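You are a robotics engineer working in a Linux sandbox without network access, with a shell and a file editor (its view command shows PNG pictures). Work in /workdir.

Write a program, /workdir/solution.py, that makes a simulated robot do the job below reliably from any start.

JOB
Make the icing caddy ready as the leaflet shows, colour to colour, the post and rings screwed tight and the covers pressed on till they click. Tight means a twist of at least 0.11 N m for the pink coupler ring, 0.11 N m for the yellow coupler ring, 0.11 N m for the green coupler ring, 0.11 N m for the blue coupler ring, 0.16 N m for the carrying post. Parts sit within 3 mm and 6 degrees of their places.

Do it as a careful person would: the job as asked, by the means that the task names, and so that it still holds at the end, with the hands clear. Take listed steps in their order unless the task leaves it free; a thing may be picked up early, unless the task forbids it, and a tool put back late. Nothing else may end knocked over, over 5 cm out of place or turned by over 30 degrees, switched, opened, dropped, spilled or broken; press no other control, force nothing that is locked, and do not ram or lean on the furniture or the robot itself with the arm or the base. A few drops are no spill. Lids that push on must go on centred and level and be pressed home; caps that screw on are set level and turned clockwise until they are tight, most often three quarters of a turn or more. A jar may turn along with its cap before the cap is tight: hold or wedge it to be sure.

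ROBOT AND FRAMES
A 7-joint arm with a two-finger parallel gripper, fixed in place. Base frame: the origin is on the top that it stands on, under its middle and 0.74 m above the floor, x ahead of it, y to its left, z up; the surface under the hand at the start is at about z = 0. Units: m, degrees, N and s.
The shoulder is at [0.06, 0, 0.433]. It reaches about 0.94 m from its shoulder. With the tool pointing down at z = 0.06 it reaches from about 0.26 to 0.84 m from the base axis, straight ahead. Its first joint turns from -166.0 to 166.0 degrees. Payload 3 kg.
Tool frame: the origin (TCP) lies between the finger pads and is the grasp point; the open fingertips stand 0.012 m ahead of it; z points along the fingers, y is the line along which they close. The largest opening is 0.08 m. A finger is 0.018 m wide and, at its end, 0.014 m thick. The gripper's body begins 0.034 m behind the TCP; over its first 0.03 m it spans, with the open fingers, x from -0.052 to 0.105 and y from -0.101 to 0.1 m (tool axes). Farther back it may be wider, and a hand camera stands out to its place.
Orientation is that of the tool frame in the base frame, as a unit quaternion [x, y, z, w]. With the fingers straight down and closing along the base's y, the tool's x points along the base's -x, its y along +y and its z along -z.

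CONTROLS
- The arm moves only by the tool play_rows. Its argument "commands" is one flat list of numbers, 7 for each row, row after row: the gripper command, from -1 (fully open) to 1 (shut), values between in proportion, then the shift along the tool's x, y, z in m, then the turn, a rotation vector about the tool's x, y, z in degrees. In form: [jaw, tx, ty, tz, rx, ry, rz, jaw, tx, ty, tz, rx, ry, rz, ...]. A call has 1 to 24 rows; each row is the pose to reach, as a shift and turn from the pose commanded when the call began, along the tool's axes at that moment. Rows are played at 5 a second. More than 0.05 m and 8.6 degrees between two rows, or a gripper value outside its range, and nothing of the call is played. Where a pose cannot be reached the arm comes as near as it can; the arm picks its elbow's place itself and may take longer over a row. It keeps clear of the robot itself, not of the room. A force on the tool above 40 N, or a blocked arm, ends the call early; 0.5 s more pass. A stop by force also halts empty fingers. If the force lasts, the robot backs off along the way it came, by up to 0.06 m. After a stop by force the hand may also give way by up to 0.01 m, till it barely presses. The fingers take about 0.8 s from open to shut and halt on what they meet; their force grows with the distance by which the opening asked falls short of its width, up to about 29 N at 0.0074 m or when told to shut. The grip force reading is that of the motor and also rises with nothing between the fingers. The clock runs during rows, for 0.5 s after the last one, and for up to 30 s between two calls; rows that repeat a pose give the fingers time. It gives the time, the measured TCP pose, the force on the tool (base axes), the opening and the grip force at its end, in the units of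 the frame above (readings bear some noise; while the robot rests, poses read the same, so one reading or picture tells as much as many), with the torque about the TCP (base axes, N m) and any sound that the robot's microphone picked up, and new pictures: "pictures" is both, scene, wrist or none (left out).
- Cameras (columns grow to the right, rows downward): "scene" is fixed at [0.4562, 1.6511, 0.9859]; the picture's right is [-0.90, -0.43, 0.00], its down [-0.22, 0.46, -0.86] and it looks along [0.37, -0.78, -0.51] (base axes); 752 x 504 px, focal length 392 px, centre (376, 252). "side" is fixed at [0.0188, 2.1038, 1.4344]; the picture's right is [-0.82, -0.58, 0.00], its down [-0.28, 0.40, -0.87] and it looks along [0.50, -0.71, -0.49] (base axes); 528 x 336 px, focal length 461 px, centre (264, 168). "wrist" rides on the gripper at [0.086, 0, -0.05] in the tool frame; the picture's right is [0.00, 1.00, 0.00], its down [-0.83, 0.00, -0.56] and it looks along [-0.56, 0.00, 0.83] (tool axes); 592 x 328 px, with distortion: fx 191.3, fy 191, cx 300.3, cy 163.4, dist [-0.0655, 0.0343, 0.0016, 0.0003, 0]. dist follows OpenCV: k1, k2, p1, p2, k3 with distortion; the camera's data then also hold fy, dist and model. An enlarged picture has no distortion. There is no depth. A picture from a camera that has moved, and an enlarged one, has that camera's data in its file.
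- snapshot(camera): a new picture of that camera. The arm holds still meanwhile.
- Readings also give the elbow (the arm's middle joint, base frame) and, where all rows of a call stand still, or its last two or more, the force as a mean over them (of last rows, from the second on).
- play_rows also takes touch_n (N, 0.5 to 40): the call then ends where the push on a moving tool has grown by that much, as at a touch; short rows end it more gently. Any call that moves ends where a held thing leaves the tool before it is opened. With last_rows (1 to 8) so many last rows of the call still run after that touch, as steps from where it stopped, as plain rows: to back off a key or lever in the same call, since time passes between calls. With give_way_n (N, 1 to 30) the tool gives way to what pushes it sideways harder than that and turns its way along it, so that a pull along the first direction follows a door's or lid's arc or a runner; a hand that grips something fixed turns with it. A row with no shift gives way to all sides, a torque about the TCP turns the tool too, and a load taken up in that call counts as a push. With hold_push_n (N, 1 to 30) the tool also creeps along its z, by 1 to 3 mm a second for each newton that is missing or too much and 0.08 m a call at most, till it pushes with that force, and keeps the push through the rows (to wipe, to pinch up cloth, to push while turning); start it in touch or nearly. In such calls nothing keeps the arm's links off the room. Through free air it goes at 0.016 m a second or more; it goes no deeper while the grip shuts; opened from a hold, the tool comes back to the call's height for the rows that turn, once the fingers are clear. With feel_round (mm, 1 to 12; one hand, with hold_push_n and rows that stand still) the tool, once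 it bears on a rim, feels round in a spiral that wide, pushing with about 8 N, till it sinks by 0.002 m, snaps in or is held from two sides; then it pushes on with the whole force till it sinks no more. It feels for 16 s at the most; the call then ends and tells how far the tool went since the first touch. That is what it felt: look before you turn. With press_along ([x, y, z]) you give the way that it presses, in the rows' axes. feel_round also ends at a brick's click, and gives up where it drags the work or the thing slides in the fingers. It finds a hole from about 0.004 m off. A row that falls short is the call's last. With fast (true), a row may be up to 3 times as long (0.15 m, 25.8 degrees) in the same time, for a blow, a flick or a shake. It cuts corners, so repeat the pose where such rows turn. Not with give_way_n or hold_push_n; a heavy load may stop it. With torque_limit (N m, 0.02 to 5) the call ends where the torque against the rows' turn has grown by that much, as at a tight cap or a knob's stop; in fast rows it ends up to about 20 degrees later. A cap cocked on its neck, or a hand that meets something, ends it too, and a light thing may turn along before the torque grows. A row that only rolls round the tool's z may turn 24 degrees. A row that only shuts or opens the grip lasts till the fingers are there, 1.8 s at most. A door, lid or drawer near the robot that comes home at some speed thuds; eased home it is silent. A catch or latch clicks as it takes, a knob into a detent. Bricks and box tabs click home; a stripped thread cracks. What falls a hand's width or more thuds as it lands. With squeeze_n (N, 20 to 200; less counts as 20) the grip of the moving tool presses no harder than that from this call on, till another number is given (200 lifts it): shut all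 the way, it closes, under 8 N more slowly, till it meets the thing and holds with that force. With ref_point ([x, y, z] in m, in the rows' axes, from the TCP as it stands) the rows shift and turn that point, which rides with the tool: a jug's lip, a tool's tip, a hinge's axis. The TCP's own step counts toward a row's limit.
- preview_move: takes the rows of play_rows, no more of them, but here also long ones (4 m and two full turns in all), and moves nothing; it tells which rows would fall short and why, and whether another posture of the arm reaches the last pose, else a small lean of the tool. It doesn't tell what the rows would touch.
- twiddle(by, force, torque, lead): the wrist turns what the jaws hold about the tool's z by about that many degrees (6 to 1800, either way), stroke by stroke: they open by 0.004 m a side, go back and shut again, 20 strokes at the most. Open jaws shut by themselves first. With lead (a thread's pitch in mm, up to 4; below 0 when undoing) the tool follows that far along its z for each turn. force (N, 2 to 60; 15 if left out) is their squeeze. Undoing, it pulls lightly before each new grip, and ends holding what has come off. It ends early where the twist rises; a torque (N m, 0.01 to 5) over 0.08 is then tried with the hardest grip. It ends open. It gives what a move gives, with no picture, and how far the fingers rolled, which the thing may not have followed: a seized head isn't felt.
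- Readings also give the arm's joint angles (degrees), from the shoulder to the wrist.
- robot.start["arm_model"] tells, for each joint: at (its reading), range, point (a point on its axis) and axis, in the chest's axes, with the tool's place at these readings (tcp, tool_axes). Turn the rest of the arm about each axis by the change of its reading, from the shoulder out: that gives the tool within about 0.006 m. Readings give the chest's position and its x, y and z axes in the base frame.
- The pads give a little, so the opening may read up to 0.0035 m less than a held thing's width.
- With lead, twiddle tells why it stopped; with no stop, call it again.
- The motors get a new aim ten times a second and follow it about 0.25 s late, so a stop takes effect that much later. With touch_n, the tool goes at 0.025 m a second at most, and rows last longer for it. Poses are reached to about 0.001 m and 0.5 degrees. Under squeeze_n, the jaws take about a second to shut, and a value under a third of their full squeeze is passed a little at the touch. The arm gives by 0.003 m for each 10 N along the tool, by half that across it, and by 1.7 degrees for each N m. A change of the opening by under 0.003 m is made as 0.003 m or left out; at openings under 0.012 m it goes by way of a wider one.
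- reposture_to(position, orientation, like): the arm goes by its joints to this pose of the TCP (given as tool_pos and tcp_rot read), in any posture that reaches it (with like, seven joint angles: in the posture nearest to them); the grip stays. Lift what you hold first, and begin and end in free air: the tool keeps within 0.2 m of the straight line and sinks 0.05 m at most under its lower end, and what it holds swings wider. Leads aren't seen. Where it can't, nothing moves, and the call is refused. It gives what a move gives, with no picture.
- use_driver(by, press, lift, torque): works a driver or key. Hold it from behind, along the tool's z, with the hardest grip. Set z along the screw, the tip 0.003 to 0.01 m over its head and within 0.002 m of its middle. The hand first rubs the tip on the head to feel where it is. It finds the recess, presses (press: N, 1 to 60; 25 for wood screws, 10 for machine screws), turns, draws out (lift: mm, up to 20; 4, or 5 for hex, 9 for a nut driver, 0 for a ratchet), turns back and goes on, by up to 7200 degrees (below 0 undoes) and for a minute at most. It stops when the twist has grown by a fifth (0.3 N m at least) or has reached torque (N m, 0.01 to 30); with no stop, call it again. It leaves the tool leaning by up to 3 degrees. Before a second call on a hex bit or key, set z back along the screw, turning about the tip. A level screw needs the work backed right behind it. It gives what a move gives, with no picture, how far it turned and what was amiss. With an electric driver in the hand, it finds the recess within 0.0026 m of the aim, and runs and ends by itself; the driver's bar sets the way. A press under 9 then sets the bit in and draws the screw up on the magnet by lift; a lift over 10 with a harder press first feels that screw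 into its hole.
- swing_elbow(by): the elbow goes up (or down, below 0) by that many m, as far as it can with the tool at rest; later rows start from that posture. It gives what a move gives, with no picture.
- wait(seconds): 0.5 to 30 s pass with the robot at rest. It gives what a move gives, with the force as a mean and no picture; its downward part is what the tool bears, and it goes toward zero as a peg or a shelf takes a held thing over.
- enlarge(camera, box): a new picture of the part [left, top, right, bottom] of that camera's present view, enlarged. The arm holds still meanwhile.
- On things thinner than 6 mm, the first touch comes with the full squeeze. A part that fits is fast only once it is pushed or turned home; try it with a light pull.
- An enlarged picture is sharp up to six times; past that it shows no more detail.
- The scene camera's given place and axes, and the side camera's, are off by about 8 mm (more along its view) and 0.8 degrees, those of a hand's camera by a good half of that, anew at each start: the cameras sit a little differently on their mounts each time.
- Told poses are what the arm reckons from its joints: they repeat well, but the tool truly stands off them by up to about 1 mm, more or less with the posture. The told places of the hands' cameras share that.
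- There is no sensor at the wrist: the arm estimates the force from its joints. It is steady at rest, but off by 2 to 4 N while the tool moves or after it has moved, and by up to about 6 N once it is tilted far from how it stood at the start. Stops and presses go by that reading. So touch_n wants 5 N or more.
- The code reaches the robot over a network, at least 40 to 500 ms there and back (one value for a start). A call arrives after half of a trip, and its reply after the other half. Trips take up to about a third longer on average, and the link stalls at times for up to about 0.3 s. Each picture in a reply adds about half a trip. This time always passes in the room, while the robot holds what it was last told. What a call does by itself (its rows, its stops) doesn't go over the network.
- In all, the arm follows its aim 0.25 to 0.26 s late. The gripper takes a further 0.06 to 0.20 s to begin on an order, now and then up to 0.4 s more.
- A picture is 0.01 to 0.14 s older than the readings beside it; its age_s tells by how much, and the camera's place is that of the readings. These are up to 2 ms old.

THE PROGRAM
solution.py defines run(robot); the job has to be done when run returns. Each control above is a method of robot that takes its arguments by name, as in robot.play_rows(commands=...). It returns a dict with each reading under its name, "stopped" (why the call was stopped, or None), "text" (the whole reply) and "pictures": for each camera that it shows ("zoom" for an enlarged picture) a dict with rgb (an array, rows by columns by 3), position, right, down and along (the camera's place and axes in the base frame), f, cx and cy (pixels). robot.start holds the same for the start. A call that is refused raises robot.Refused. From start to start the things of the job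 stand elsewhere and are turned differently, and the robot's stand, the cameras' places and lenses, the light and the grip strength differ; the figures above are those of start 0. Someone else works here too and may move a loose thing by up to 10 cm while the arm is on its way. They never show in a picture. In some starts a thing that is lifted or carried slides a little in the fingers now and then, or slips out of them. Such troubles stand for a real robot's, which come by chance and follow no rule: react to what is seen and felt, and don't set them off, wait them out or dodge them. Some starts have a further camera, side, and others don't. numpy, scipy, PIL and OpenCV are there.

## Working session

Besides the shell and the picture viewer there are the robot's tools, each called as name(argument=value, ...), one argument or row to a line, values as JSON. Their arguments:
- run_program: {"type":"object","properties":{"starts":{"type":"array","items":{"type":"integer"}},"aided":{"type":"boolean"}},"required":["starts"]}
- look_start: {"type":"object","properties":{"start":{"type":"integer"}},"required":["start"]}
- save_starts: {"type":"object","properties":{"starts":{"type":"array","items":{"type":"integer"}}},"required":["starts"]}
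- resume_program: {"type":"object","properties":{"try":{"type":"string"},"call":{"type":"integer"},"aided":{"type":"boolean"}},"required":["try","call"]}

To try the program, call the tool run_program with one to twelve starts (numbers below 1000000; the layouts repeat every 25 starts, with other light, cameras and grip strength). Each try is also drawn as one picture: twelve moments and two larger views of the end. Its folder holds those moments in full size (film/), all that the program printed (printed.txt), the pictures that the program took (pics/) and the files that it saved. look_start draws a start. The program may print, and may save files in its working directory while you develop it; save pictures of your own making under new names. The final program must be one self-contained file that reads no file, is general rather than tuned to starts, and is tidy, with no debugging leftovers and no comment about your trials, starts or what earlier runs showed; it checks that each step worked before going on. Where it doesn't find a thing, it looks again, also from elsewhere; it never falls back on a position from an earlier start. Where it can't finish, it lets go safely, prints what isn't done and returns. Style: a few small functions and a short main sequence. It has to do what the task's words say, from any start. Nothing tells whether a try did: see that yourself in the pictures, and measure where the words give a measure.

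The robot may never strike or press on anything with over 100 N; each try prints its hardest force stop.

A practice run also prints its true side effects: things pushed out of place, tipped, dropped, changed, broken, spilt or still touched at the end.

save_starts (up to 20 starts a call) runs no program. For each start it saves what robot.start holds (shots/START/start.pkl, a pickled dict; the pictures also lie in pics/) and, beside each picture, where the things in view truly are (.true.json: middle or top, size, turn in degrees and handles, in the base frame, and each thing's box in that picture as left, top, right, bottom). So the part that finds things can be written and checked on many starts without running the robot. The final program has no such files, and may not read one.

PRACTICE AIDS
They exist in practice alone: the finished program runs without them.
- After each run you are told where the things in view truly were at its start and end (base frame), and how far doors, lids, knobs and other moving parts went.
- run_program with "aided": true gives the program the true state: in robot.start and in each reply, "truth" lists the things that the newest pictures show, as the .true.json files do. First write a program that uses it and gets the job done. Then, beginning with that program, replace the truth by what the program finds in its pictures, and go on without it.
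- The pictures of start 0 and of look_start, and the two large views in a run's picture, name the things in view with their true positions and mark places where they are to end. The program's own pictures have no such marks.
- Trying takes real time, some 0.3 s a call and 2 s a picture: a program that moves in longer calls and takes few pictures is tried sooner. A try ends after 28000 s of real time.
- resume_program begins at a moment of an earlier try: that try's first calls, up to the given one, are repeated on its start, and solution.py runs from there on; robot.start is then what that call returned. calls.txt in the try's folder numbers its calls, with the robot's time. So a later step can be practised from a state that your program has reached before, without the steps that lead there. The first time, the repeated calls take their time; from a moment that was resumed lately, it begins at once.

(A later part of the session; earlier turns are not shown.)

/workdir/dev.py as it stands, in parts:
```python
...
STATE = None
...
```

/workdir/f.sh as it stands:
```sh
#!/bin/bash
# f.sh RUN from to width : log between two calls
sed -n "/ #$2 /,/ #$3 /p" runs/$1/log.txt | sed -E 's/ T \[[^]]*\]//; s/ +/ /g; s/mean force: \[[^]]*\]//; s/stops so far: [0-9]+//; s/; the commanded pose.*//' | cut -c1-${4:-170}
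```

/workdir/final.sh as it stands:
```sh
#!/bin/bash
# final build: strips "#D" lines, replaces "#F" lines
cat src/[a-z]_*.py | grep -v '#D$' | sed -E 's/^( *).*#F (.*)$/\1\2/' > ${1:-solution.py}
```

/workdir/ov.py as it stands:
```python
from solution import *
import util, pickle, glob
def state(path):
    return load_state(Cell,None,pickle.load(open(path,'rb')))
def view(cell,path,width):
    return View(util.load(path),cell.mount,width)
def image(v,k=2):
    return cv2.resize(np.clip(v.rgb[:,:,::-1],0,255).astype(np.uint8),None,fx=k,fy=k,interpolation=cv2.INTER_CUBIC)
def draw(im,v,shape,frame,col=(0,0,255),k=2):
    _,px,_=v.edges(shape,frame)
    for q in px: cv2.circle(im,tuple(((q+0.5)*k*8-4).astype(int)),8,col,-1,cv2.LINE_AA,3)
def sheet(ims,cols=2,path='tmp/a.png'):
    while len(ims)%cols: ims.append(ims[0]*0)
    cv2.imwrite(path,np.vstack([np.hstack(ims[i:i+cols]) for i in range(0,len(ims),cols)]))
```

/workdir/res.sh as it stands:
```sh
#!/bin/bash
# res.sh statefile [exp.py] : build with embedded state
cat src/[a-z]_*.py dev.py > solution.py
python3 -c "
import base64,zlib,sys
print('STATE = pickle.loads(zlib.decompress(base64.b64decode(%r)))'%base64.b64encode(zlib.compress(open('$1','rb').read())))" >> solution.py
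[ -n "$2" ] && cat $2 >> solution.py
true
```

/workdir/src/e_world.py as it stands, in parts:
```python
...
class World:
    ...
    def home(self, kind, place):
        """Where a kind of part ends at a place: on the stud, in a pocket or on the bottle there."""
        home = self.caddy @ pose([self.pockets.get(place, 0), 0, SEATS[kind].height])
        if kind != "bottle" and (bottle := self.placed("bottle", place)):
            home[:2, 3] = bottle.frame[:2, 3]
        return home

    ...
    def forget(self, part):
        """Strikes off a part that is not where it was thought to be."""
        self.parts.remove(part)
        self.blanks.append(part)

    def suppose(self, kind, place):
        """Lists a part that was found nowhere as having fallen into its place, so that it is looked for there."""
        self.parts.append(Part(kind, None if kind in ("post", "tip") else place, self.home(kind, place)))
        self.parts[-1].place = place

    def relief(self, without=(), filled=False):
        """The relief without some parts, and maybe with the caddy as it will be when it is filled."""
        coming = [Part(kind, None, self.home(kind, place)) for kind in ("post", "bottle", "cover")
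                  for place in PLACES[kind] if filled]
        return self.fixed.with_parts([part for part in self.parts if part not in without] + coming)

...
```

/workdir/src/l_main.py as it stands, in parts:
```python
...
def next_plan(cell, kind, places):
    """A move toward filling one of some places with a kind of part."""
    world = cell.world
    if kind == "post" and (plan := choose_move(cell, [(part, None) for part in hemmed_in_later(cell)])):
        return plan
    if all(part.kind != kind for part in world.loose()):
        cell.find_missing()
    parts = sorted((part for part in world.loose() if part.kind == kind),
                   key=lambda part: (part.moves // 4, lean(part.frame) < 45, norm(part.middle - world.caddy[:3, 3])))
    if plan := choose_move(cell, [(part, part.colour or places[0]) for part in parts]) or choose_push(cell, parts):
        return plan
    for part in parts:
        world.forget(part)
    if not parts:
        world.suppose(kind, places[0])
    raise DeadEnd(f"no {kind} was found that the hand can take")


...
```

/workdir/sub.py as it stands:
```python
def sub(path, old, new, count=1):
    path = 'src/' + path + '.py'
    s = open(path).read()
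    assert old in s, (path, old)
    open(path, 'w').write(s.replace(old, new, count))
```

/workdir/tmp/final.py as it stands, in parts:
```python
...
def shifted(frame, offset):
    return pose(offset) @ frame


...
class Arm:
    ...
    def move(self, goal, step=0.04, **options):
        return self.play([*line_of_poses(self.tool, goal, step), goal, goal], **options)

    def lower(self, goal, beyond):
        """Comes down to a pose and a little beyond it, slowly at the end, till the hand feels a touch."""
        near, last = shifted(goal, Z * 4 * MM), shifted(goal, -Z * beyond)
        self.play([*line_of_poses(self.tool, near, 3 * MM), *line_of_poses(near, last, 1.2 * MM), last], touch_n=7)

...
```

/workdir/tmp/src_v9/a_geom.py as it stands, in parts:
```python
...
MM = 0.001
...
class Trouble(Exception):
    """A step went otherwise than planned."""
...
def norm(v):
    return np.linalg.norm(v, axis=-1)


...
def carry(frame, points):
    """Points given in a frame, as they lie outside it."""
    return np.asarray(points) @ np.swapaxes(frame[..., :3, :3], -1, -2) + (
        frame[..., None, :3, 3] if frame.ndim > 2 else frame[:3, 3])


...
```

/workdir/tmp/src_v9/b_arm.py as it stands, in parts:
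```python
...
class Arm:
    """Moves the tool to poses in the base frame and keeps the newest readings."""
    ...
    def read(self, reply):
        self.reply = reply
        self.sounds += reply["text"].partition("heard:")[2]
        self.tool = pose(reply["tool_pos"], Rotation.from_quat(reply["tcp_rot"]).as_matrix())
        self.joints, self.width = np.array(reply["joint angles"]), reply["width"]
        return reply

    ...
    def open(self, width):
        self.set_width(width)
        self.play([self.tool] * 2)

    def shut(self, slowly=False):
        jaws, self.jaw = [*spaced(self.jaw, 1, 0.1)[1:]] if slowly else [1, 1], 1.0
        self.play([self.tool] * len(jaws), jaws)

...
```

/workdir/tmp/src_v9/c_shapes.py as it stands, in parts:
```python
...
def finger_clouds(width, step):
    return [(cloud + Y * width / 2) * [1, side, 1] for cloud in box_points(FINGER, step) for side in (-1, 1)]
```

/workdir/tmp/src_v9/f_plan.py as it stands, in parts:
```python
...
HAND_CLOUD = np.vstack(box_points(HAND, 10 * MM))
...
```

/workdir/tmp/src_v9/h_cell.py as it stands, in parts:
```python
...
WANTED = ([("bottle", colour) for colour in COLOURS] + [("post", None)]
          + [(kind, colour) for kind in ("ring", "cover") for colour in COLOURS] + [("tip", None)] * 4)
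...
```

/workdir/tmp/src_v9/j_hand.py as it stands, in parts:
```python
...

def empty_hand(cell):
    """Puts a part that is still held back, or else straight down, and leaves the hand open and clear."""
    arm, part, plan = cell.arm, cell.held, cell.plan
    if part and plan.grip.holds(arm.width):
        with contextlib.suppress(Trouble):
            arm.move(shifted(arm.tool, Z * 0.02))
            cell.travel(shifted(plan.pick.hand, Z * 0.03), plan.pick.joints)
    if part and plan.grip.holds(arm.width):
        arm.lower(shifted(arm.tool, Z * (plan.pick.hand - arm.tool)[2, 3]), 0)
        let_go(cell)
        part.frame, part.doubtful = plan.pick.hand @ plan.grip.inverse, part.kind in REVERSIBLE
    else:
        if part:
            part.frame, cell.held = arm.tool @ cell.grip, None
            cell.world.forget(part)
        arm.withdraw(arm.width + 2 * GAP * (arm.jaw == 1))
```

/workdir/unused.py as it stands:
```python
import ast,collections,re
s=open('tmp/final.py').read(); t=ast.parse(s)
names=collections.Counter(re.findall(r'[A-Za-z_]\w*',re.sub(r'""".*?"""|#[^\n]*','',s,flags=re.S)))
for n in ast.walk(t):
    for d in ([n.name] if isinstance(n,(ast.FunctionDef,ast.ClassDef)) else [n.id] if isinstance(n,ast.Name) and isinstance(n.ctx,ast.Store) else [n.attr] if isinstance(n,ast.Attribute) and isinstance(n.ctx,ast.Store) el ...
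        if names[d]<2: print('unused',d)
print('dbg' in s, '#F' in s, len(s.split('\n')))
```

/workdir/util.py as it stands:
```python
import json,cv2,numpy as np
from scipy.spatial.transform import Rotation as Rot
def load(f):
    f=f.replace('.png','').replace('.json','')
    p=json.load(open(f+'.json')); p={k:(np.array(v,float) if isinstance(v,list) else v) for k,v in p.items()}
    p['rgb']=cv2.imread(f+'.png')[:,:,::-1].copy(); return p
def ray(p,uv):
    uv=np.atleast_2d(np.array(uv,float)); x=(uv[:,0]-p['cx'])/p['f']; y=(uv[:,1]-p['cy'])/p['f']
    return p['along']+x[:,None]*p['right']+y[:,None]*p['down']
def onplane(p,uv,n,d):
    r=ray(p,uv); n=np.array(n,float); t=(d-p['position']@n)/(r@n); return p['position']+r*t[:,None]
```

run_program(
  starts=[107,109,110,111,112,113,114,115],
)

```text
start 107: the program ran to its end; ended at 1461 s after 621 calls; force stops 0; side effects: none; picture: runs/035_start107/film.png
truly, at the start (base frame, m): pink icing bottle middle [0.847, -0.011, 0.065], turned 4.0 degrees; yellow icing bottle middle [0.819, 0.116, 0.065], turned 134.0 degrees; star piping tip middle [0.757, 0.262, 0.032], turned 151.0 degrees; green icing bottle middle [0.762, -0.144, 0.065], turned -28.0 degrees; blue icing bottle middle [0.7, -0.038, 0.065], turned -138.0 degrees; star piping tip middle [0.424, 0.24, 0.032], turned -170.0 degrees; pink coupler ring middle [0.296, 0.409, 0.023], turned 42.0 degrees; pink tip cover middle [0.362, 0.264, 0.027], turned -47.0 degrees; yellow coupler ring middle [0.59, 0.443, 0.023], turned 166.0 degrees; yellow tip cover middle [0.324, 0.482, 0.028], turned -161.0 degrees; green coupler ring middle [0.548, 0.487, 0.023], turned -180.0 degrees; green tip cover middle [0.651, 0.344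, 0.028], turned 174.0 degrees; blue coupler ring middle [0.433, 0.365, 0.023], turned -12.0 degrees; blue tip cover middle [0.384, 0.513, 0.028], turned -161.0 degrees; carrying post middle [0.607, 0.005, 0.022], turned 173.0 degrees
truly, at the end (base frame, m): pink icing bottle middle [0.674, 0.103, 0.075], turned 43.0 degrees; yellow icing bottle middle [0.617, 0.16, 0.075], turned 45.0 degrees; green icing bottle middle [0.536, 0.242, 0.075], turned -45.0 degrees; blue icing bottle middle [0.478, 0.299, 0.075], turned -45.0 degrees; pink coupler ring middle [0.674, 0.103, 0.113], turned 10.0 degrees; pink tip cover middle [0.674, 0.103, 0.139], turned -24.0 degrees; yellow coupler ring middle [0.617, 0.16, 0.113], turned 152.0 degrees; yellow tip cover middle [0.617, 0.16, 0.139], turned -43.0 degrees; green coupler ring middle [0.536, 0.242, 0.113], turned 138.0 degrees; green tip cover middle [0.536, 0.242, 0.139], turned 78.0 degrees; blue coupler ring middle [0.478, 0.299, 0.113], turned 145.0 degrees; blue tip cover middle [0.478, 0.299, 0.139], turned 85.0 degrees; carrying post middle [0.576, 0.201, 0.11], turned 73.0 degrees; icing caddy middle [0.58, 0.205, 0.038], turned 135.0 degrees; icing caddy leaflet middle [0.351, 0.032, 0.133], turned 127.0 degrees; icing work board middle [0.601, 0.226, 0.013], turned 135.0 degrees
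Trouble: the tip is no longer where it was
Trouble: things lie otherwise than was planned for
Trouble: things lie otherwise than was planned for
The caddy is ready.

start 109: the program ran to its end; ended at 1483 s after 552 calls; force stops 1, the hardest at 40 N; side effects: none; picture: runs/035_start109/film.png
truly, at the start (base frame, m): pink icing bottle middle [0.671, 0.012, 0.065], turned -154.0 degrees; star piping tip middle [0.701, 0.279, 0.032], turned -64.0 degrees; yellow icing bottle middle [0.748, 0.107, 0.065], turned 24.0 degrees; star piping tip middle [0.557, 0.088, 0.032], turned -150.0 degrees; green icing bottle middle [0.892, 0.068, 0.065], turned 48.0 degrees; star piping tip middle [0.786, 0.21, 0.032], turned -14.0 degrees; blue icing bottle middle [0.915, -0.11, 0.022], turned 165.0 degrees; star piping tip middle [0.716, 0.196, 0.032], turned -90.0 degrees; pink coupler ring middle [0.29, 0.397, 0.023], turned -121.0 degrees; pink tip cover middle [0.375, 0.421, 0.028], turned 27.0 degrees; yellow coupler ring middle [0.523, 0.507, 0.023], turned 117.0 degrees; yellow tip cover middle [0.39, 0.285, 0.028], turned -172.0 degrees; green coupler ring middle [0.285, 0.489, 0.023], turned -81.0 degrees; green tip cover middle [0.333, 0.548, 0.028], turned -81.0 degrees; blue coupler ring middle [0.337, 0.346, 0.023], turned 171.0 degrees; blue tip cover middle [0.657, 0.346, 0.028], turned 109.0 degrees
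truly, at the end (base frame, m): pink icing bottle middle [0.639, 0.136, 0.075], turned -45.0 degrees; star piping tip middle [0.583, 0.193, 0.134], turned 29.0 degrees; yellow icing bottle middle [0.583, 0.193, 0.075], turned -137.0 degrees; star piping tip middle [0.639, 0.136, 0.134], turned 122.0 degrees; green icing bottle middle [0.501, 0.276, 0.075], turned -45.0 degrees; star piping tip middle [0.444, 0.332, 0.134], turned 23.0 degrees; blue icing bottle middle [0.444, 0.332, 0.075], turned -137.0 degrees; star piping tip middle [0.5, 0.276, 0.134], turned 42.0 degrees; pink coupler ring middle [0.639, 0.136, 0.113], turned 46.0 degrees; pink tip cover middle [0.639, 0.136, 0.139], turned -2.0 degrees; yellow coupler ring middle [0.583, 0.193, 0.113], turned -110.0 degrees; yellow tip cover middle [0.583, 0.193, 0.139], turned -59.0 degrees; green coupler ring middle [0.501, 0.276, 0.113], turned 176.0 degrees; green tip cover middle [0.501, 0.276, 0.139], turned 86.0 degrees; blue coupler ring middle [0.444, 0.332, 0.113], turned -53.0 degrees; blue tip cover middle [0.444, 0.332, 0.139], turned 18.0 degrees
Trouble: the arm was stopped on its way (stopped in row 1: the force on the tool passed its limit at 40 N (the readings are from after the stop); the commanded pose is now the measured one)
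The caddy is ready.

start 110: the program ran to its end; ended at 1282 s after 565 calls; force stops 0; side effects: none; picture: runs/035_start110/film.png
truly, at the start (base frame, m): pink icing bottle middle [0.646, 0.108, 0.065], turned 83.0 degrees; star piping tip middle [0.718, 0.3, 0.032], turned -10.0 degrees; yellow icing bottle middle [0.562, 0.461, 0.065], turned -45.0 degrees; star piping tip middle [0.558, 0.292, 0.032], turned -115.0 degrees; green icing bottle middle [0.559, 0.086, 0.065], turned 45.0 degrees; star piping tip middle [0.171, 0.563, 0.032], turned 56.0 degrees; blue icing bottle middle [0.622, 0.365, 0.065], turned -39.0 degrees; star piping tip middle [0.226, 0.594, 0.032], turned -127.0 degrees; pink coupler ring middle [0.415, 0.547, 0.023], turned 159.0 degrees; pink tip cover middle [0.284, 0.641, 0.028], turned 148.0 degrees; yellow coupler ring middle [0.329, 0.681, 0.023], turned 176.0 degrees; yellow tip cover middle [0.247, 0.425, 0.028], turned -157.0 degrees; green coupler ring middle [0.178, 0.453, 0.023], turned 135.0 degrees; green tip cover middle [0.187, 0.71, 0.028], turned -165.0 degrees; blue coupler ring middle [0.101, 0.694, 0.023], turned 12.0 degrees; blue tip cover middle [0.266, 0.742, 0.028], turned -48.0 degrees
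truly, at the end (base frame, m): pink icing bottle middle [0.462, 0.314, 0.075], turned -136.0 degrees; yellow icing bottle middle [0.405, 0.372, 0.075], turned 135.0 degrees; green icing bottle middle [0.323, 0.453, 0.075], turned -137.0 degrees; blue icing bottle middle [0.267, 0.509, 0.075], turned 43.0 degrees; pink coupler ring middle [0.462, 0.314, 0.113], turned 150.0 degrees; pink tip cover middle [0.462, 0.314, 0.139], turned -71.0 degrees; yellow coupler ring middle [0.405, 0.372, 0.113], turned 100.0 degrees; yellow tip cover middle [0.405, 0.372, 0.139], turned -9.0 degrees; green coupler ring middle [0.323, 0.453, 0.113], turned -120.0 degrees; green tip cover middle [0.323, 0.453, 0.139], turned 34.0 degrees; blue coupler ring middle [0.267, 0.509, 0.113], turned 143.0 degrees; blue tip cover middle [0.267, 0.509, 0.139], turned 13.0 degrees; carrying post middle [0.364, 0.412, 0.11], turned -45.0 degrees; icing caddy middle [0.369, 0.416, 0.038], turned 135.0 degrees; icing caddy leaflet middle [0.193, 0.214, 0.133], turned 139.0 degrees; icing work board middle [0.389, 0.438, 0.013], turned 135.0 degrees
Trouble: the arm was stopped on its way (stopped in row 19: the held thing left the tool; the commanded pose is now the measured one)
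Trouble: the tip is no longer where it was
The caddy is ready.

start 111: the program ran to its end; ended at 1410 s after 567 calls; force stops 0; side effects: none; picture: runs/035_start111/film.png
truly, at the start (base frame, m): pink icing bottle middle [0.707, 0.494, 0.065], turned -123.0 degrees; star piping tip middle [0.399, 0.45, 0.032], turned -40.0 degrees; yellow icing bottle middle [0.49, 0.267, 0.065], turned -57.0 degrees; star piping tip middle [0.627, 0.47, 0.032], turned 72.0 degrees; green icing bottle middle [0.862, 0.273, 0.022], turned -75.0 degrees; star piping tip middle [0.138, 0.461, 0.032], turned -71.0 degrees; blue icing bottle middle [0.613, 0.358, 0.065], turned -94.0 degrees; star piping tip middle [0.552, 0.518, 0.032], turned -87.0 degrees; pink coupler ring middle [-0.03, 0.482, 0.023], turned -33.0 degrees; pink tip cover middle [0.03, 0.513, 0.028], turned -140.0 degrees; yellow coupler ring middle [0.092, 0.263, 0.023], turned -92.0 degrees; yellow tip cover middle [0.092, 0.523, 0.027], turned 15.0 degrees; green coupler ring middle [0.337, 0.499, 0.023], turned -129.0 degrees; green tip cover middle [0.161, 0.272, 0.028], turned -138.0 degrees; blue coupler ring middle [0.237, 0.255, 0.023], turned 178.0 degrees; blue tip cover middle [0.399, 0.511, 0.028], turned -62.0 degrees
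truly, at the end (base frame, m): pink icing bottle middle [0.506, 0.348, 0.075], turned 0.0 degrees; yellow icing bottle middle [0.425, 0.348, 0.075], turned -91.0 degrees; green icing bottle middle [0.31, 0.348, 0.075], turned -90.0 degrees; blue icing bottle middle [0.23, 0.347, 0.075], turned -90.0 degrees; pink coupler ring middle [0.506, 0.348, 0.113], turned -147.0 degrees; pink tip cover middle [0.506, 0.348, 0.139], turned 34.0 degrees; yellow coupler ring middle [0.425, 0.348, 0.113], turned -160.0 degrees; yellow tip cover middle [0.425, 0.348, 0.139], turned 49.0 degrees; green coupler ring middle [0.31, 0.348, 0.113], turned -30.0 degrees; green tip cover middle [0.31, 0.348, 0.139], turned 126.0 degrees; blue coupler ring middle [0.23, 0.347, 0.113], turned -159.0 degrees; blue tip cover middle [0.23, 0.347, 0.139], turned 47.0 degrees; carrying post middle [0.367, 0.348, 0.11], turned 19.0 degrees; icing caddy middle [0.367, 0.354, 0.038], turned -180.0 degrees; icing caddy leaflet middle [0.425, 0.08, 0.133], turned -170.0 degrees; icing work board middle [0.365, 0.385, 0.013], turned -180.0 degrees
Trouble: the tip is no longer where it was
The caddy is ready.

start 112: the program ran to its end; ended at 1290 s after 550 calls; force stops 0; side effects: none; picture: runs/035_start112/film.png
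truly, at the start (base frame, m): pink icing bottle middle [0.589, -0.006, 0.065], turned -108.0 degrees; star piping tip middle [0.511, 0.083, 0.032], turned 157.0 degrees; yellow icing bottle middle [0.722, -0.171, 0.065], turned -58.0 degrees; star piping tip middle [0.737, 0.143, 0.032], turned -52.0 degrees; green icing bottle middle [0.711, 0.03, 0.065], turned 6.0 degrees; star piping tip middle [0.692, 0.27, 0.032], turned 60.0 degrees; blue icing bottle middle [0.443, 0.139, 0.065], turned 113.0 degrees; star piping tip middle [0.559, 0.273, 0.032], turned 146.0 degrees; pink coupler ring middle [0.369, 0.206, 0.023], turned 159.0 degrees; pink tip cover middle [0.539, 0.432, 0.028], turned 63.0 degrees; yellow coupler ring middle [0.265, 0.444, 0.023], turned 42.0 degrees; yellow tip cover middle [0.211, 0.471, 0.028], turned -87.0 degrees; green coupler ring middle [0.383, 0.532, 0.023], turned 76.0 degrees; green tip cover middle [0.601, 0.349, 0.028], turned 180.0 degrees; blue coupler ring middle [0.296, 0.322, 0.023], turned -177.0 degrees; blue tip cover middle [0.219, 0.343, 0.028], turned -146.0 degrees
truly, at the end (base frame, m): pink icing bottle middle [0.605, 0.102, 0.075], turned -45.0 degrees; yellow icing bottle middle [0.547, 0.159, 0.075], turned -135.0 degrees; green icing bottle middle [0.466, 0.242, 0.075], turned 135.0 degrees; blue icing bottle middle [0.41, 0.298, 0.075], turned 135.0 degrees; pink coupler ring middle [0.605, 0.102, 0.113], turned 116.0 degrees; pink tip cover middle [0.605, 0.102, 0.139], turned 19.0 degrees; yellow coupler ring middle [0.547, 0.159, 0.113], turned -154.0 degrees; yellow tip cover middle [0.547, 0.159, 0.139], turned 3.0 degrees; green coupler ring middle [0.466, 0.242, 0.113], turned 36.0 degrees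; green tip cover middle [0.466, 0.242, 0.139], turned 34.0 degrees; blue coupler ring middle [0.41, 0.298, 0.113], turned -43.0 degrees; blue tip cover middle [0.41, 0.298, 0.139], turned 64.0 degrees; carrying post middle [0.507, 0.2, 0.11], turned 34.0 degrees; icing caddy middle [0.511, 0.204, 0.038], turned 135.0 degrees; icing caddy leaflet middle [0.305, 0.015, 0.133], turned 133.0 degrees; icing work board middle [0.53, 0.226, 0.013], turned 135.0 degrees
The caddy is ready.

start 113: the program ran to its end; ended at 1256 s after 556 calls; force stops 0; side effects: none; picture: runs/035_start113/film.png
truly, at the start (base frame, m): pink icing bottle middle [0.585, 0.085, 0.065], turned 138.0 degrees; star piping tip middle [0.618, 0.349, 0.032], turned -114.0 degrees; yellow icing bottle middle [0.832, 0.03, 0.065], turned -35.0 degrees; star piping tip middle [0.785, 0.17, 0.032], turned -16.0 degrees; green icing bottle middle [0.779, -0.117, 0.065], turned 72.0 degrees; star piping tip middle [0.546, 0.433, 0.032], turned 112.0 degrees; blue icing bottle middle [0.739, -0.011, 0.065], turned -4.0 degrees; star piping tip middle [0.826, 0.127, 0.032], turned -134.0 degrees; pink coupler ring middle [0.445, 0.204, 0.023], turned -156.0 degrees; pink tip cover middle [0.441, 0.583, 0.028], turned 162.0 degrees; yellow coupler ring middle [0.285, 0.4, 0.023], turned -175.0 degrees; yellow tip cover middle [0.47, 0.483, 0.028], turned -126.0 degrees; green coupler ring middle [0.368, 0.441, 0.023], turned 33.0 degrees; green tip cover middle [0.39, 0.522, 0.028], turned -173.0 degrees; blue coupler ring middle [0.375, 0.267, 0.023], turned -147.0 degrees; blue tip cover middle [0.517, 0.132, 0.028], turned -159.0 degrees
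truly, at the end (base frame, m): pink icing bottle middle [0.674, 0.102, 0.075], turned -136.0 degrees; yellow icing bottle middle [0.617, 0.158, 0.075], turned 45.0 degrees; green icing bottle middle [0.536, 0.24, 0.075], turned -45.0 degrees; blue icing bottle middle [0.479, 0.297, 0.075], turned 135.0 degrees; pink coupler ring middle [0.674, 0.102, 0.113], turned 153.0 degrees; pink tip cover middle [0.674, 0.102, 0.139], turned -133.0 degrees; yellow coupler ring middle [0.617, 0.158, 0.113], turned -1.0 degrees; yellow tip cover middle [0.617, 0.158, 0.139], turned -148.0 degrees; green coupler ring middle [0.536, 0.24, 0.113], turned -79.0 degrees; green tip cover middle [0.536, 0.24, 0.139], turned 64.0 degrees; blue coupler ring middle [0.479, 0.297, 0.113], turned 42.0 degrees; blue tip cover middle [0.479, 0.297, 0.139], turned 63.0 degrees; carrying post middle [0.576, 0.199, 0.11], turned -88.0 degrees; icing caddy middle [0.58, 0.203, 0.038], turned 135.0 degrees; icing caddy leaflet middle [0.372, 0.017, 0.133], turned 136.0 degrees; icing work board middle [0.601, 0.226, 0.013], turned 135.0 degrees
Trouble: things lie otherwise than was planned for
The caddy is ready.

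start 114: the program ran to its end; ended at 1235 s after 512 calls; force stops 0; side effects: none; picture: runs/035_start114/film.png
truly, at the start (base frame, m): pink icing bottle middle [0.615, 0.059, 0.065], turned -160.0 degrees; star piping tip middle [0.691, 0.117, 0.032], turned -165.0 degrees; yellow icing bottle middle [0.853, 0.093, 0.065], turned -156.0 degrees; star piping tip middle [0.761, 0.055, 0.032], turned 96.0 degrees; green icing bottle middle [0.736, 0.228, 0.065], turned -105.0 degrees; star piping tip middle [0.43, 0.481, 0.032], turned -2.0 degrees; blue icing bottle middle [0.622, -0.069, 0.065], turned 106.0 degrees; star piping tip middle [0.487, 0.353, 0.032], turned -9.0 degrees; pink coupler ring middle [0.272, 0.322, 0.023], turned -139.0 degrees; pink tip cover middle [0.088, 0.367, 0.015], turned 46.0 degrees; yellow coupler ring middle [0.255, 0.579, 0.023], turned -160.0 degrees; yellow tip cover middle [0.197, 0.493, 0.028], turned -163.0 degrees; green coupler ring middle [0.231, 0.399, 0.023], turned -170.0 degrees; green tip cover middle [0.397, 0.204, 0.028], turned 30.0 degrees; blue coupler ring middle [0.359, 0.522, 0.023], turned -79.0 degrees; blue tip cover middle [0.515, 0.402, 0.028], turned 143.0 degrees
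truly, at the end (base frame, m): pink icing bottle middle [0.567, 0.139, 0.075], turned -45.0 degrees; yellow icing bottle middle [0.512, 0.195, 0.075], turned -45.0 degrees; green icing bottle middle [0.429, 0.278, 0.075], turned -45.0 degrees; blue icing bottle middle [0.372, 0.334, 0.075], turned -137.0 degrees; pink coupler ring middle [0.567, 0.139, 0.113], turned 54.0 degrees; pink tip cover middle [0.567, 0.139, 0.139], turned 20.0 degrees; yellow coupler ring middle [0.512, 0.195, 0.113], turned -24.0 degrees; yellow tip cover middle [0.512, 0.195, 0.139], turned 3.0 degrees; green coupler ring middle [0.429, 0.278, 0.113], turned -152.0 degrees; green tip cover middle [0.429, 0.278, 0.139], turned 89.0 degrees; blue coupler ring middle [0.372, 0.334, 0.113], turned 54.0 degrees; blue tip cover middle [0.372, 0.334, 0.139], turned 18.0 degrees; carrying post middle [0.47, 0.236, 0.11], turned -13.0 degrees; icing caddy middle [0.474, 0.241, 0.038], turned 135.0 degrees; icing caddy leaflet middle [0.202, 0.175, 0.133], turned 131.0 degrees; icing work board middle [0.495, 0.262, 0.013], turned 135.0 degrees
The caddy is ready.

start 115: the program ran to its end; ended at 1336 s after 565 calls; force stops 0; side effects: none; picture: runs/035_start115/film.png
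truly, at the start (base frame, m): pink icing bottle middle [0.814, 0.136, 0.065], turned 48.0 degrees; star piping tip middle [0.723, 0.223, 0.032], turned -140.0 degrees; yellow icing bottle middle [0.861, 0.039, 0.065], turned 131.0 degrees; star piping tip middle [0.371, 0.44, 0.032], turned 159.0 degrees; green icing bottle middle [0.565, -0.078, 0.022], turned 123.0 degrees; star piping tip middle [0.852, 0.173, 0.032], turned -154.0 degrees; blue icing bottle middle [0.751, 0.047, 0.065], turned -68.0 degrees; star piping tip middle [0.599, 0.429, 0.032], turned 106.0 degrees; pink coupler ring middle [0.524, 0.418, 0.023], turned -6.0 degrees; pink tip cover middle [0.354, 0.269, 0.028], turned -108.0 degrees; yellow coupler ring middle [0.282, 0.47, 0.023], turned 108.0 degrees; yellow tip cover middle [0.284, 0.619, 0.028], turned 180.0 degrees; green coupler ring middle [0.479, 0.156, 0.023], turned -144.0 degrees; green tip cover middle [0.496, 0.478, 0.028], turned -89.0 degrees; blue coupler ring middle [0.477, 0.546, 0.023], turned 113.0 degrees; blue tip cover middle [0.196, 0.521, 0.028], turned -174.0 degrees
truly, at the end (base frame, m): pink icing bottle middle [0.602, 0.174, 0.075], turned 135.0 degrees; yellow icing bottle middle [0.546, 0.23, 0.075], turned -46.0 degrees; green icing bottle middle [0.464, 0.313, 0.075], turned 133.0 degrees; blue icing bottle middle [0.407, 0.369, 0.075], turned 43.0 degrees; pink coupler ring middle [0.602, 0.174, 0.113], turned 155.0 degrees; pink tip cover middle [0.602, 0.174, 0.139], turned -133.0 degrees; yellow coupler ring middle [0.546, 0.23, 0.113], turned -93.0 degrees; yellow tip cover middle [0.546, 0.23, 0.139], turned -50.0 degrees; green coupler ring middle [0.464, 0.313, 0.113], turned 148.0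 degrees; green tip cover middle [0.464, 0.313, 0.139], turned 91.0 degrees; blue coupler ring middle [0.407, 0.369, 0.113], turned -113.0 degrees; blue tip cover middle [0.407, 0.369, 0.139], turned 70.0 degrees; carrying post middle [0.505, 0.272, 0.11], turned -50.0 degrees; icing caddy middle [0.509, 0.276, 0.038], turned 135.0 degrees; icing caddy leaflet middle [0.318, 0.096, 0.133], turned 133.0 degrees; icing work board middle [0.53, 0.297, 0.013], turned 135.0 degrees
The caddy is ready.
```

```bash
cd /workdir; n=$(grep -n "passed its limit" runs/035_start109/log.txt | head -1 | cut -d: -f1); sed -n "$((n-9)),$((n+1))p" runs/035_start109/log.txt | tr -s ' ' | sed -E 's/ T \[[^]]*\]//' | cut -c1-175; tail -12 runs/035_start109/log.txt | grep seated | cut -c1-80; for s in 107 110 111; do grep -B14 -A22 "TROUBLE the tip is no" runs/035_start$s/log.txt | grep -E "PLAN|found tip" | head -2 | cut -c1-90; done
```

```text
 305 #47 pic
 305 refit yellow cover 0.746 22.1 [-0.1 -0.73 0.01] [ 0. 0. -0.52]
 306 #48 play 3r j-0.07 [-2.3 0.2 24.3] [ 0. -0.3 0.8] -> t143.1 [390.3 286.7 58.2] F [-0.2, -2.7, 1.0] w42.9 q [ 40 36 0 144 -2 -5 -179] mean force: [-0.2, -2.21, 0.45]
 308 #49 play 3r j-0.07 [-3.3 0.5 30.2] [-0.1 0.2 -0.3] {'touch_n': 9} -> t145.6 [389.8 285.7 28. ] F [-1.3, -1.4, 0.0] w42.9 q [ 41 42 -1 142 -3 -9 -178] mean force: [-1.38, 
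 316 #50 play 11r j1.00 [ 0. -0. -0.] [-0. 0. 0.] -> t148.8 [389.8 285.7 28.1] F [-1.3, -1.6, 0.1] w34.5 q [ 41 42 -1 142 -3 -9 -178] mean force: [-1.35, -1.49, 0.11]
 325 #51 play 22r j1.00 [ 36.5 -173.9 -74.9] [-3.1 -4.2 74.4] -> t154.2 [295.5 435.1 105.6] F [-0.5, -1.3, 0.7] w34.5 q [ 79 32 -14 134 26 16 -105] mean force: [-0.5, -1.48, 0
 333 #52 play 20r j1.00 [-200.7 -2.1 31.9] [-3.2 4.3 75.3] -> t159.2 [127.3 544.1 73.7] F [-0.3, -1.6, 0.1] w34.3 q [113 46 -27 117 42 32 -18] mean force: [-0.19, -1.54, 0.07]
 336 #53 play 3r j1.00 [-3.1 0.3 39.8] [0.1 0.2 0.1] -> t160.9 [126.9 543.7 33.4] F [1.0, -1.7, 1.4] w34.3 q [110 52 -24 113 43 30 -18] mean force: [0.88, -1.39, 0.23]
 340 #54 play 12r j1.00 [-2.1 0.2 20.5] [-0.2 -0.1 -0.5] {'touch_n': 7} -> t164.2 [127.3 544.6 14.5] F [-1.4, -3.0, 3.6] w34.3 q [109 54 -22 112 44 29 -19] 
 342 #55 play 7r j-0.28 [ 4.4 -0.1 -49.8] [-0. 0. 0.] -> t165.6 [127.2 544.7 13.3] F [-0.2, -1.4, 0.6] w51.5 q [108 54 -22 111 44 29 -19] stops so far: 1, the hardest at 40 N 
 342 TROUBLE the arm was stopped on its way (stopped in row 1: the force on the tool passed its limit at 40 N (the readings are from after the stop); the commanded pose is now
  2416 seated post 0.763 47.9 [ 0.29  0.24 -1.09] 0.24
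  2417 seated pink cover 0.595 18.5 [ 0.94 -0.4  -1.16] 0.939
  2418 seated yellow cover 0.561 15.3 [ 1.22  0.24 -1.27] 0.576
  2419 seated green cover 0.713 29.7 [0.6  0.34 1.59] 1.49
  2420 seated blue cover 0.661 25.1 [ 0.75 -0.18  2.32] 1.87
   370 PLAN tip None 14.3 -37.5 0.0202 0.0322 [0.92 0.05 0.03] 0.00087
   407 found tip 0.851 154 [ 0.89 -0.    0.03] 0.000107 0
   908 PLAN tip blue 1.39 0 0.0202 0.0322 [0.72 0.3  0.03] 0.000629
   935 found tip 0.798 89.7 [0.65 0.33 0.03] 0.000439 0
   940 PLAN tip green 1.51 0 0.0202 0.0322 [0.14 0.46 0.03] 0.000911
   968 found tip 0.684 95.6 [0.08 0.47 0.03] 0.000381 0
```

```bash
cd /workdir && python3 - <<'E'
from ov import *
c=state('runs/035_start109/state_0055.pkl'); np.set_printoptions(precision=4)
print(c.plan.put.hand, c.arm.tool[2], c.world.caddy[2], sep='\n')
print(carry(c.arm.tool,np.vstack(finger_clouds(0.051,3*MM)))[:,2].min(), carry(c.arm.tool,HAND_CLOUD)[:,2].min())
E
./f.sh 035_start109 56 68 60 | grep pic | tr '\n' ' '; grep "#55 " runs/035_start109/log.txt | tr -s ' ' | cut -c60-400
```

```text
[[-0.302  -0.953  -0.0264  0.1269]
 [-0.9493  0.3031 -0.0831  0.544 ]
 [ 0.0872 -0.     -0.9962  0.0138]
 [ 0.      0.      0.      1.    ]]
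[ 0.0883 -0.0022 -0.9961  0.0133]
[-0.0003 -0.0001  1.      0.0484]
0.0004620442337124487 0.045171796256839626
 351 #59 pic  357 #61 pic  360 #63 pic  363 #65 pic 65.6 [127.2 544.7 13.3] F [-0.2, -1.4, 0.6] T [0.04, 0.25, -0.16] w51.5 q [108 54 -22 111 44 29 -19] stops so far: 1, the hardest at 40 N | stopped in row 1: the force on the tool passed its limit at 40 N (the readings are from after the stop); the commanded pose is now the measured one
```

```bash
cd /workdir && cat > tmp/ed.py <<'E'
import sys; sys.path.insert(0,'.')
from sub import sub
sub('b_arm','''    def reach(self, goal''','''    def ease_off(self):
        """Rises a little if the last move ended at a touch, so that the fingertips do not scrape."""
        if self.reply["stopped"] or self.reply["ft_force"][2] > 5:
            self.move(shifted(self.tool, Z * MM))

    def reach(self, goal''')
sub('j_hand','''on its way down to the {part}")
''','''on its way down to the {part}")
    arm.ease_off()
''')
sub('j_hand','''    arm.lower(plan.put.hand, MM)
''','''    arm.lower(plan.put.hand, 0)
    arm.ease_off()
''')
sub('j_hand','''could not be pushed free")
''','''could not be pushed free")
        arm.ease_off()
''')
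E
python3 tmp/ed.py; grep -h "touch_n': 9" runs/03[0-5]*/log.txt | wc -l;  grep -h "touch_n': 9" runs/03[0-5]*/log.txt | grep -c "stopped\|reach"; ./final.sh; cp solution.py tmp/final.py; python3 unused.py; python3 -m pyflakes solution.py 2>&1 | head; wc solution.py; awk 'length>120' solution.py; grep -n "dbg\|#D\|#F\|open(" solution.py; sed -n 1,30p solution.py; grep -n "#" solution.py | grep -v "# ----" | cut -c1-150
```

```text
405
0
unused numpy
unused run
unused __str__
False False 2103
python3.13: No module named pyflakes
  2102  13504 108308 solution.py
274:    def open(self, width):
1935:    arm.open(opening)
1983:    arm.open(0.05)
"""Assembles the icing caddy: post, bottles, tips, rings and covers, in the leaflet's order.

Lengths are in metres and angles in degrees. A pose is a 4 x 4 matrix in the base frame. A part's
own frame has its origin in the middle of its foot or mouth and its z along its axis.
"""
import collections
import contextlib
import copy
import functools
import itertools

import cv2
import numpy as np
from scipy import ndimage
from scipy.spatial.transform import Rotation

MM = 0.001
X, Y, Z = np.eye(3)
COLOURS = ("pink", "yellow", "green", "blue")


class Trouble(Exception):
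    """A step went otherwise than planned."""


class DeadEnd(Trouble):
    """No way to go on was found."""


class OutOfReach(Trouble):
125:# The robot's own stand: the half sizes and the top of its plate, and where its mast is.
435:# The caddy's frame lies at the foot of its stud, with x along the row of pockets and the labels at -y.
444:# The hand as boxes in the tool frame: middle, half size (mm) and turn about y. Fingers as when shut.
467:# From and to which hue a colour goes, counted from the board's, and its least saturation.
725:# The board's frame lies on the table, under the caddy's at the outset. Pegs are given as x, y, radius and top.
732:SAFE_Y = -0.09  # nearer than this to the table's front edge, a round part could easily roll off
737:# For each kind of part: how high its foot ends above the caddy's top, how far above that it first
738:# meets what it goes on, and how far above that it rests before it is screwed or pressed home.
895:# Where each kind of part may be held: from and to along its axis, its width there (mm) and a cost.
903:# What it costs if the camera sees a part only from its end, as it does in a grip tilted by -60 or 120.
906:# The lean of a part that lies, and how far out of plumb it may be let go and still right itself.
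1023:# How each kind of part may rest: the lean of its axis, and the step in which its heading is tried.
1209:# The camera's roll, and its slant along and across the caddy, in the pictures that correct its mount.
1393:# Ways to take a part: its grips, the gap beside each finger and how far askew the hand comes down.
1781:# For what is screwed: how high above its foot and how wide it is gripped, its thread's pitch in mm,
1782:# and the twist in N m that counts as tight.
```

```bash
cd /workdir && cat > tmp/exp1.py <<'E'
MOST_STEPS = 4
_last=[p for p in STATE['parts'] if p['place'] and not p['done']][0]
STATE['parts']=[p for p in STATE['parts'] if p is not _last]
for p in STATE['parts']:
    if p['kind']=='bottle' and not p['place']: p.update(place=p['colour'],done=True)
E
./res.sh runs/033_start103/state_0164.pkl tmp/exp1.py
```

```text
(no output)
```

resume_program(
  try="033_start103",
  call=164,
)

```text
start 103: the program ran to its end; ended at 678 s after 143 calls; force stops 0; side effects: none; picture: runs/036_start103/film.png
truly, at the start (base frame, m): pink icing bottle middle [0.629, 0.088, 0.065], turned 106.0 degrees; star piping tip middle [0.571, 0.225, 0.032], turned -132.0 degrees; yellow icing bottle middle [0.469, 0.177, 0.065], turned -25.0 degrees; star piping tip middle [0.527, 0.361, 0.032], turned -34.0 degrees; green icing bottle middle [0.528, 0.126, 0.065], turned -127.0 degrees; star piping tip middle [0.514, 0.558, 0.008], turned -38.0 degrees; blue icing bottle middle [0.728, 0.23, 0.065], turned -90.0 degrees; star piping tip middle [0.368, 0.3, 0.032], turned -2.0 degrees; pink coupler ring middle [0.151, 0.606, 0.023], turned 60.0 degrees; pink tip cover middle [0.251, 0.762, 0.028], turned 160.0 degrees; yellow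 coupler ring middle [0.18, 0.665, 0.023], turned -30.0 degrees; yellow tip cover middle [0.208, 0.733, 0.028], turned -33.0 degrees; green coupler ring middle [0.237, 0.402, 0.023], turned 175.0 degrees; green tip cover middle [0.484, 0.602, 0.014], turned 43.0 degrees; blue coupler ring middle [0.091, 0.511, 0.018], turned 124.0 degrees; blue tip cover middle [0.179, 0.444, 0.027], turned -96.0 degrees
truly, at the end (base frame, m): pink icing bottle middle [0.461, 0.316, 0.075], turned -135.0 degrees; star piping tip middle [0.571, 0.225, 0.032], turned -132.0 degrees; yellow icing bottle middle [0.381, 0.198, 0.028], turned -151.0 degrees; star piping tip middle [0.527, 0.361, 0.032], turned -34.0 degrees; green icing bottle middle [0.322, 0.454, 0.075], turned -45.0 degrees; star piping tip middle [0.514, 0.558, 0.008], turned -38.0 degrees; blue icing bottle middle [0.266, 0.511, 0.075], turned 43.0 degrees; star piping tip middle [0.368, 0.3, 0.032], turned -2.0 degrees; pink coupler ring middle [0.151, 0.606, 0.023], turned 60.0 degrees; pink tip cover middle [0.251, 0.762, 0.028], turned 160.0 degrees; yellow coupler ring middle [0.18, 0.665, 0.023], turned -30.0 degrees; yellow tip cover middle [0.208, 0.733, 0.028], turned -33.0 degrees; green coupler ring middle [0.237, 0.402, 0.023], turned 175.0 degrees; green tip cover middle [0.044, 0.624, 0.028], turned -107.0 degrees; blue coupler ring middle [0.091, 0.511, 0.018], turned 124.0 degrees; blue tip cover middle [0.179, 0.444, 0.027], turned -96.0 degrees
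Trouble: the pink bottle is no longer where it was
Trouble: no bottle was found that the hand can take
Not done: bottle (pink), tip (pink), tip (yellow), tip (green), tip (blue), ring (pink), ring (yellow), ring (green), ring (blue), cover (pink), cover (yellow), cover (green), cover (blue)
```

```bash
cd /workdir && grep -E "found|PLAN|TROUBLE|seated|refit|grip " runs/036_start103/log.txt | tr -s ' ' | cut -c1-110
```

```text
 41 found pink bottle 0.422 4.52 [0.46 0.32 0.07] 92.3 0
 41 found pink bottle 0.37 -9.5 [0.46 0.32 0.1 ] 0.00154 0
 83 found pink bottle 0.436 6.87 [0.46 0.32 0.07] 92.3 0
 83 found pink bottle 0.186 -24.6 [0.24 0.74 0.06] 0.000408 0
 86 PLAN pink bottle pink 4.96 52.5 0.044 0.056 [0.46 0.32 0.07] 92.3
 97 refit pink bottle 0.291 -13.7 [ 6.53 2.48 -0. ] [ 0. -0. -0.56]
 97 TROUBLE the pink bottle is no longer where it was
 115 found pink bottle 0.389 -3.29 [0.46 0.32 0.07] 87.1 1
 115 found pink bottle 0.313 -42.5 [0.46 0.32 0.1 ] 0.00218 0
 155 found pink bottle 0.387 -4.28 [0.46 0.32 0.1 ] 0.000592 0
 155 found pink bottle 0.132 -20.1 [0.23 0.76 0.06] 0.00117 0
 198 found pink bottle 0.404 0.617 [0.46 0.32 0.07] 90 1
 198 found pink bottle 0.235 -20.6 [0.24 0.74 0.06] 0.000844 0
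 236 found pink bottle 0.403 0.591 [0.46 0.32 0.07] 92.5 1
 236 found pink bottle 0.381 -6.21 [0.46 0.32 0.1 ] 0.00173 0
 272 found pink bottle 0.436 6.83 [0.46 0.32 0.07] 92.2 1
 272 found pink bottle 0.346 -17.5 [0.46 0.31 0.1 ] 0.00206 0
 272 TROUBLE no bottle was found that the hand can take
```

```bash
cd /workdir && cat > tmp/ed.py <<'E'
import sys; sys.path.insert(0,'.')
from sub import sub
sub('l_main','''    if not parts:
        world.suppose(kind, places[0])
''','')
s=open('src/e_world.py').read(); a=s.index('    def suppose'); b=s.index('    def relief(self, without'); open('src/e_world.py','w').write(s[:a]+s[b:])
sub('j_hand','''            part.frame, cell.held = arm.tool @ cell.grip, None
            cell.world.forget(part)
        arm.withdraw''','''            note_loss(cell)
        arm.withdraw''')
sub('j_hand','''def empty_hand(cell):''','''def note_loss(cell):
    """Strikes off a part that has left the fingers; if it did so over its place, it is first looked for there."""
    part, plan, cell.held = cell.held, cell.plan, None
    if plan.place and norm((cell.arm.tool - plan.put.hand)[:2, 3]) < 0.02:
        part.place, part.frame = plan.place, cell.world.home(part.kind, plan.place)
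    else:
        part.frame = cell.arm.tool @ cell.grip
        cell.world.forget(part)


def empty_hand(cell):''')
E
python3 tmp/ed.py; cat > tmp/exp1.py <<'E'
MOST_STEPS = 4
_lower=Arm.lower; _once=[]
def _drop(self,goal,beyond):
    if not _once:
        _once.append(1); self.open(0.04); self.move(shifted(self.tool,Z*0.06)); self.shut(); raise Trouble('test: let fall over its place')
    _lower(self,goal,beyond)
Arm.lower=_drop
for p in STATE['parts']:
    if p['kind']=='bottle': p.update(place=p['colour'],done=True)
STATE['parts']=[p for p in STATE['parts'] if not (p['kind']=='tip' and p['frame'][2,2]<.9)]
WANTED.pop()
E
./res.sh runs/033_start103/state_0164.pkl tmp/exp1.py
```

```text
(no output)
```

resume_program(
  try="033_start103",
  call=164,
)

```text
start 103: the program ran to its end; ended at 517 s after 47 calls; force stops 0; side effects: none; picture: runs/037_start103/film.png
truly, at the start (base frame, m): pink icing bottle middle [0.629, 0.088, 0.065], turned 106.0 degrees; star piping tip middle [0.571, 0.225, 0.032], turned -132.0 degrees; yellow icing bottle middle [0.469, 0.177, 0.065], turned -25.0 degrees; star piping tip middle [0.527, 0.361, 0.032], turned -34.0 degrees; green icing bottle middle [0.528, 0.126, 0.065], turned -127.0 degrees; star piping tip middle [0.514, 0.558, 0.008], turned -38.0 degrees; blue icing bottle middle [0.728, 0.23, 0.065], turned -90.0 degrees; star piping tip middle [0.368, 0.3, 0.032], turned -2.0 degrees; pink coupler ring middle [0.151, 0.606, 0.023], turned 60.0 degrees; pink tip cover middle [0.251, 0.762, 0.028], turned 160.0 degrees; yellow coupler ring middle [0.18, 0.665, 0.023], turned -30.0 degrees; yellow tip cover middle [0.208, 0.733, 0.028], turned -33.0 degrees; green coupler ring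 middle [0.237, 0.402, 0.023], turned 175.0 degrees; green tip cover middle [0.484, 0.602, 0.014], turned 43.0 degrees; blue coupler ring middle [0.091, 0.511, 0.018], turned 124.0 degrees; blue tip cover middle [0.179, 0.444, 0.027], turned -96.0 degrees
truly, at the end (base frame, m): pink icing bottle middle [0.461, 0.316, 0.075], turned -135.0 degrees; star piping tip middle [0.571, 0.225, 0.032], turned -132.0 degrees; yellow icing bottle middle [0.381, 0.198, 0.028], turned -151.0 degrees; star piping tip middle [0.526, 0.36, 0.032], turned -35.0 degrees; green icing bottle middle [0.322, 0.454, 0.075], turned -45.0 degrees; star piping tip middle [0.514, 0.558, 0.008], turned -38.0 degrees; blue icing bottle middle [0.266, 0.511, 0.075], turned 43.0 degrees; star piping tip middle [0.606, 0.348, 0.022], turned -114.0 degrees; pink coupler ring middle [0.151, 0.606, 0.023], turned 60.0 degrees; pink tip cover middle [0.251, 0.762, 0.028], turned 160.0 degrees; yellow coupler ring middle [0.18, 0.665, 0.023], turned -30.0 degrees; yellow tip cover middle [0.208, 0.733, 0.028], turned -33.0 degrees; green coupler ring middle [0.237, 0.402, 0.023], turned 175.0 degrees; green tip cover middle [0.044, 0.624, 0.028], turned -107.0 degrees; blue coupler ring middle [0.091, 0.511, 0.018], turned 124.0 degrees; blue tip cover middle [0.179, 0.444, 0.027], turned -96.0 degrees
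Trouble: test: let fall over its place
Trouble: the tip is not in its place
Not done: tip (pink), tip (yellow), tip (green), tip (blue), ring (pink), ring (yellow), ring (green), ring (blue), cover (pink), cover (yellow), cover (green), cover (blue)
```

```bash
cd /workdir && grep -E "found|PLAN|TROUBLE|seated|refit|grip " runs/037_start103/log.txt | tr -s ' ' | cut -c1-110; ./final.sh; cp solution.py tmp/final.py; python3 unused.py; awk 'length>120' solution.py; rm -rf tmp/src_v10; cp -r src tmp/src_v10
```

```text
 4 PLAN tip pink 1.69 0 0.0202 0.0322 [0.37 0.3 0.03] 0.000986
 13 refit tip 0.695 32.7 [0.25 0.54 0. ] [ 0. -0. -4.21]
 47 grip tip 0.727 18.3 [-0.74 -0.32 -0.25] [-0.07 0.02 -0. ]
 55 TROUBLE test: let fall over its place
 74 seated tip 0.275 -14.3 [-0.73 -0.01 4.47] 14.8
 83 seated tip 0.277 -13.7 [-0.01 -1.79 -1.13] 2.6
 91 seated tip 0.159 -27 [ 0.43 -0.32 3.98] 14.1
 91 TROUBLE the tip is not in its place
 108 found tip 0.617 59.5 [0.51 0.56 0.01] 107 0
 108 found tip 0.521 28.6 [0.6 0.34 0.02] 107 0
unused numpy
unused run
unused __str__
False False 2105
```

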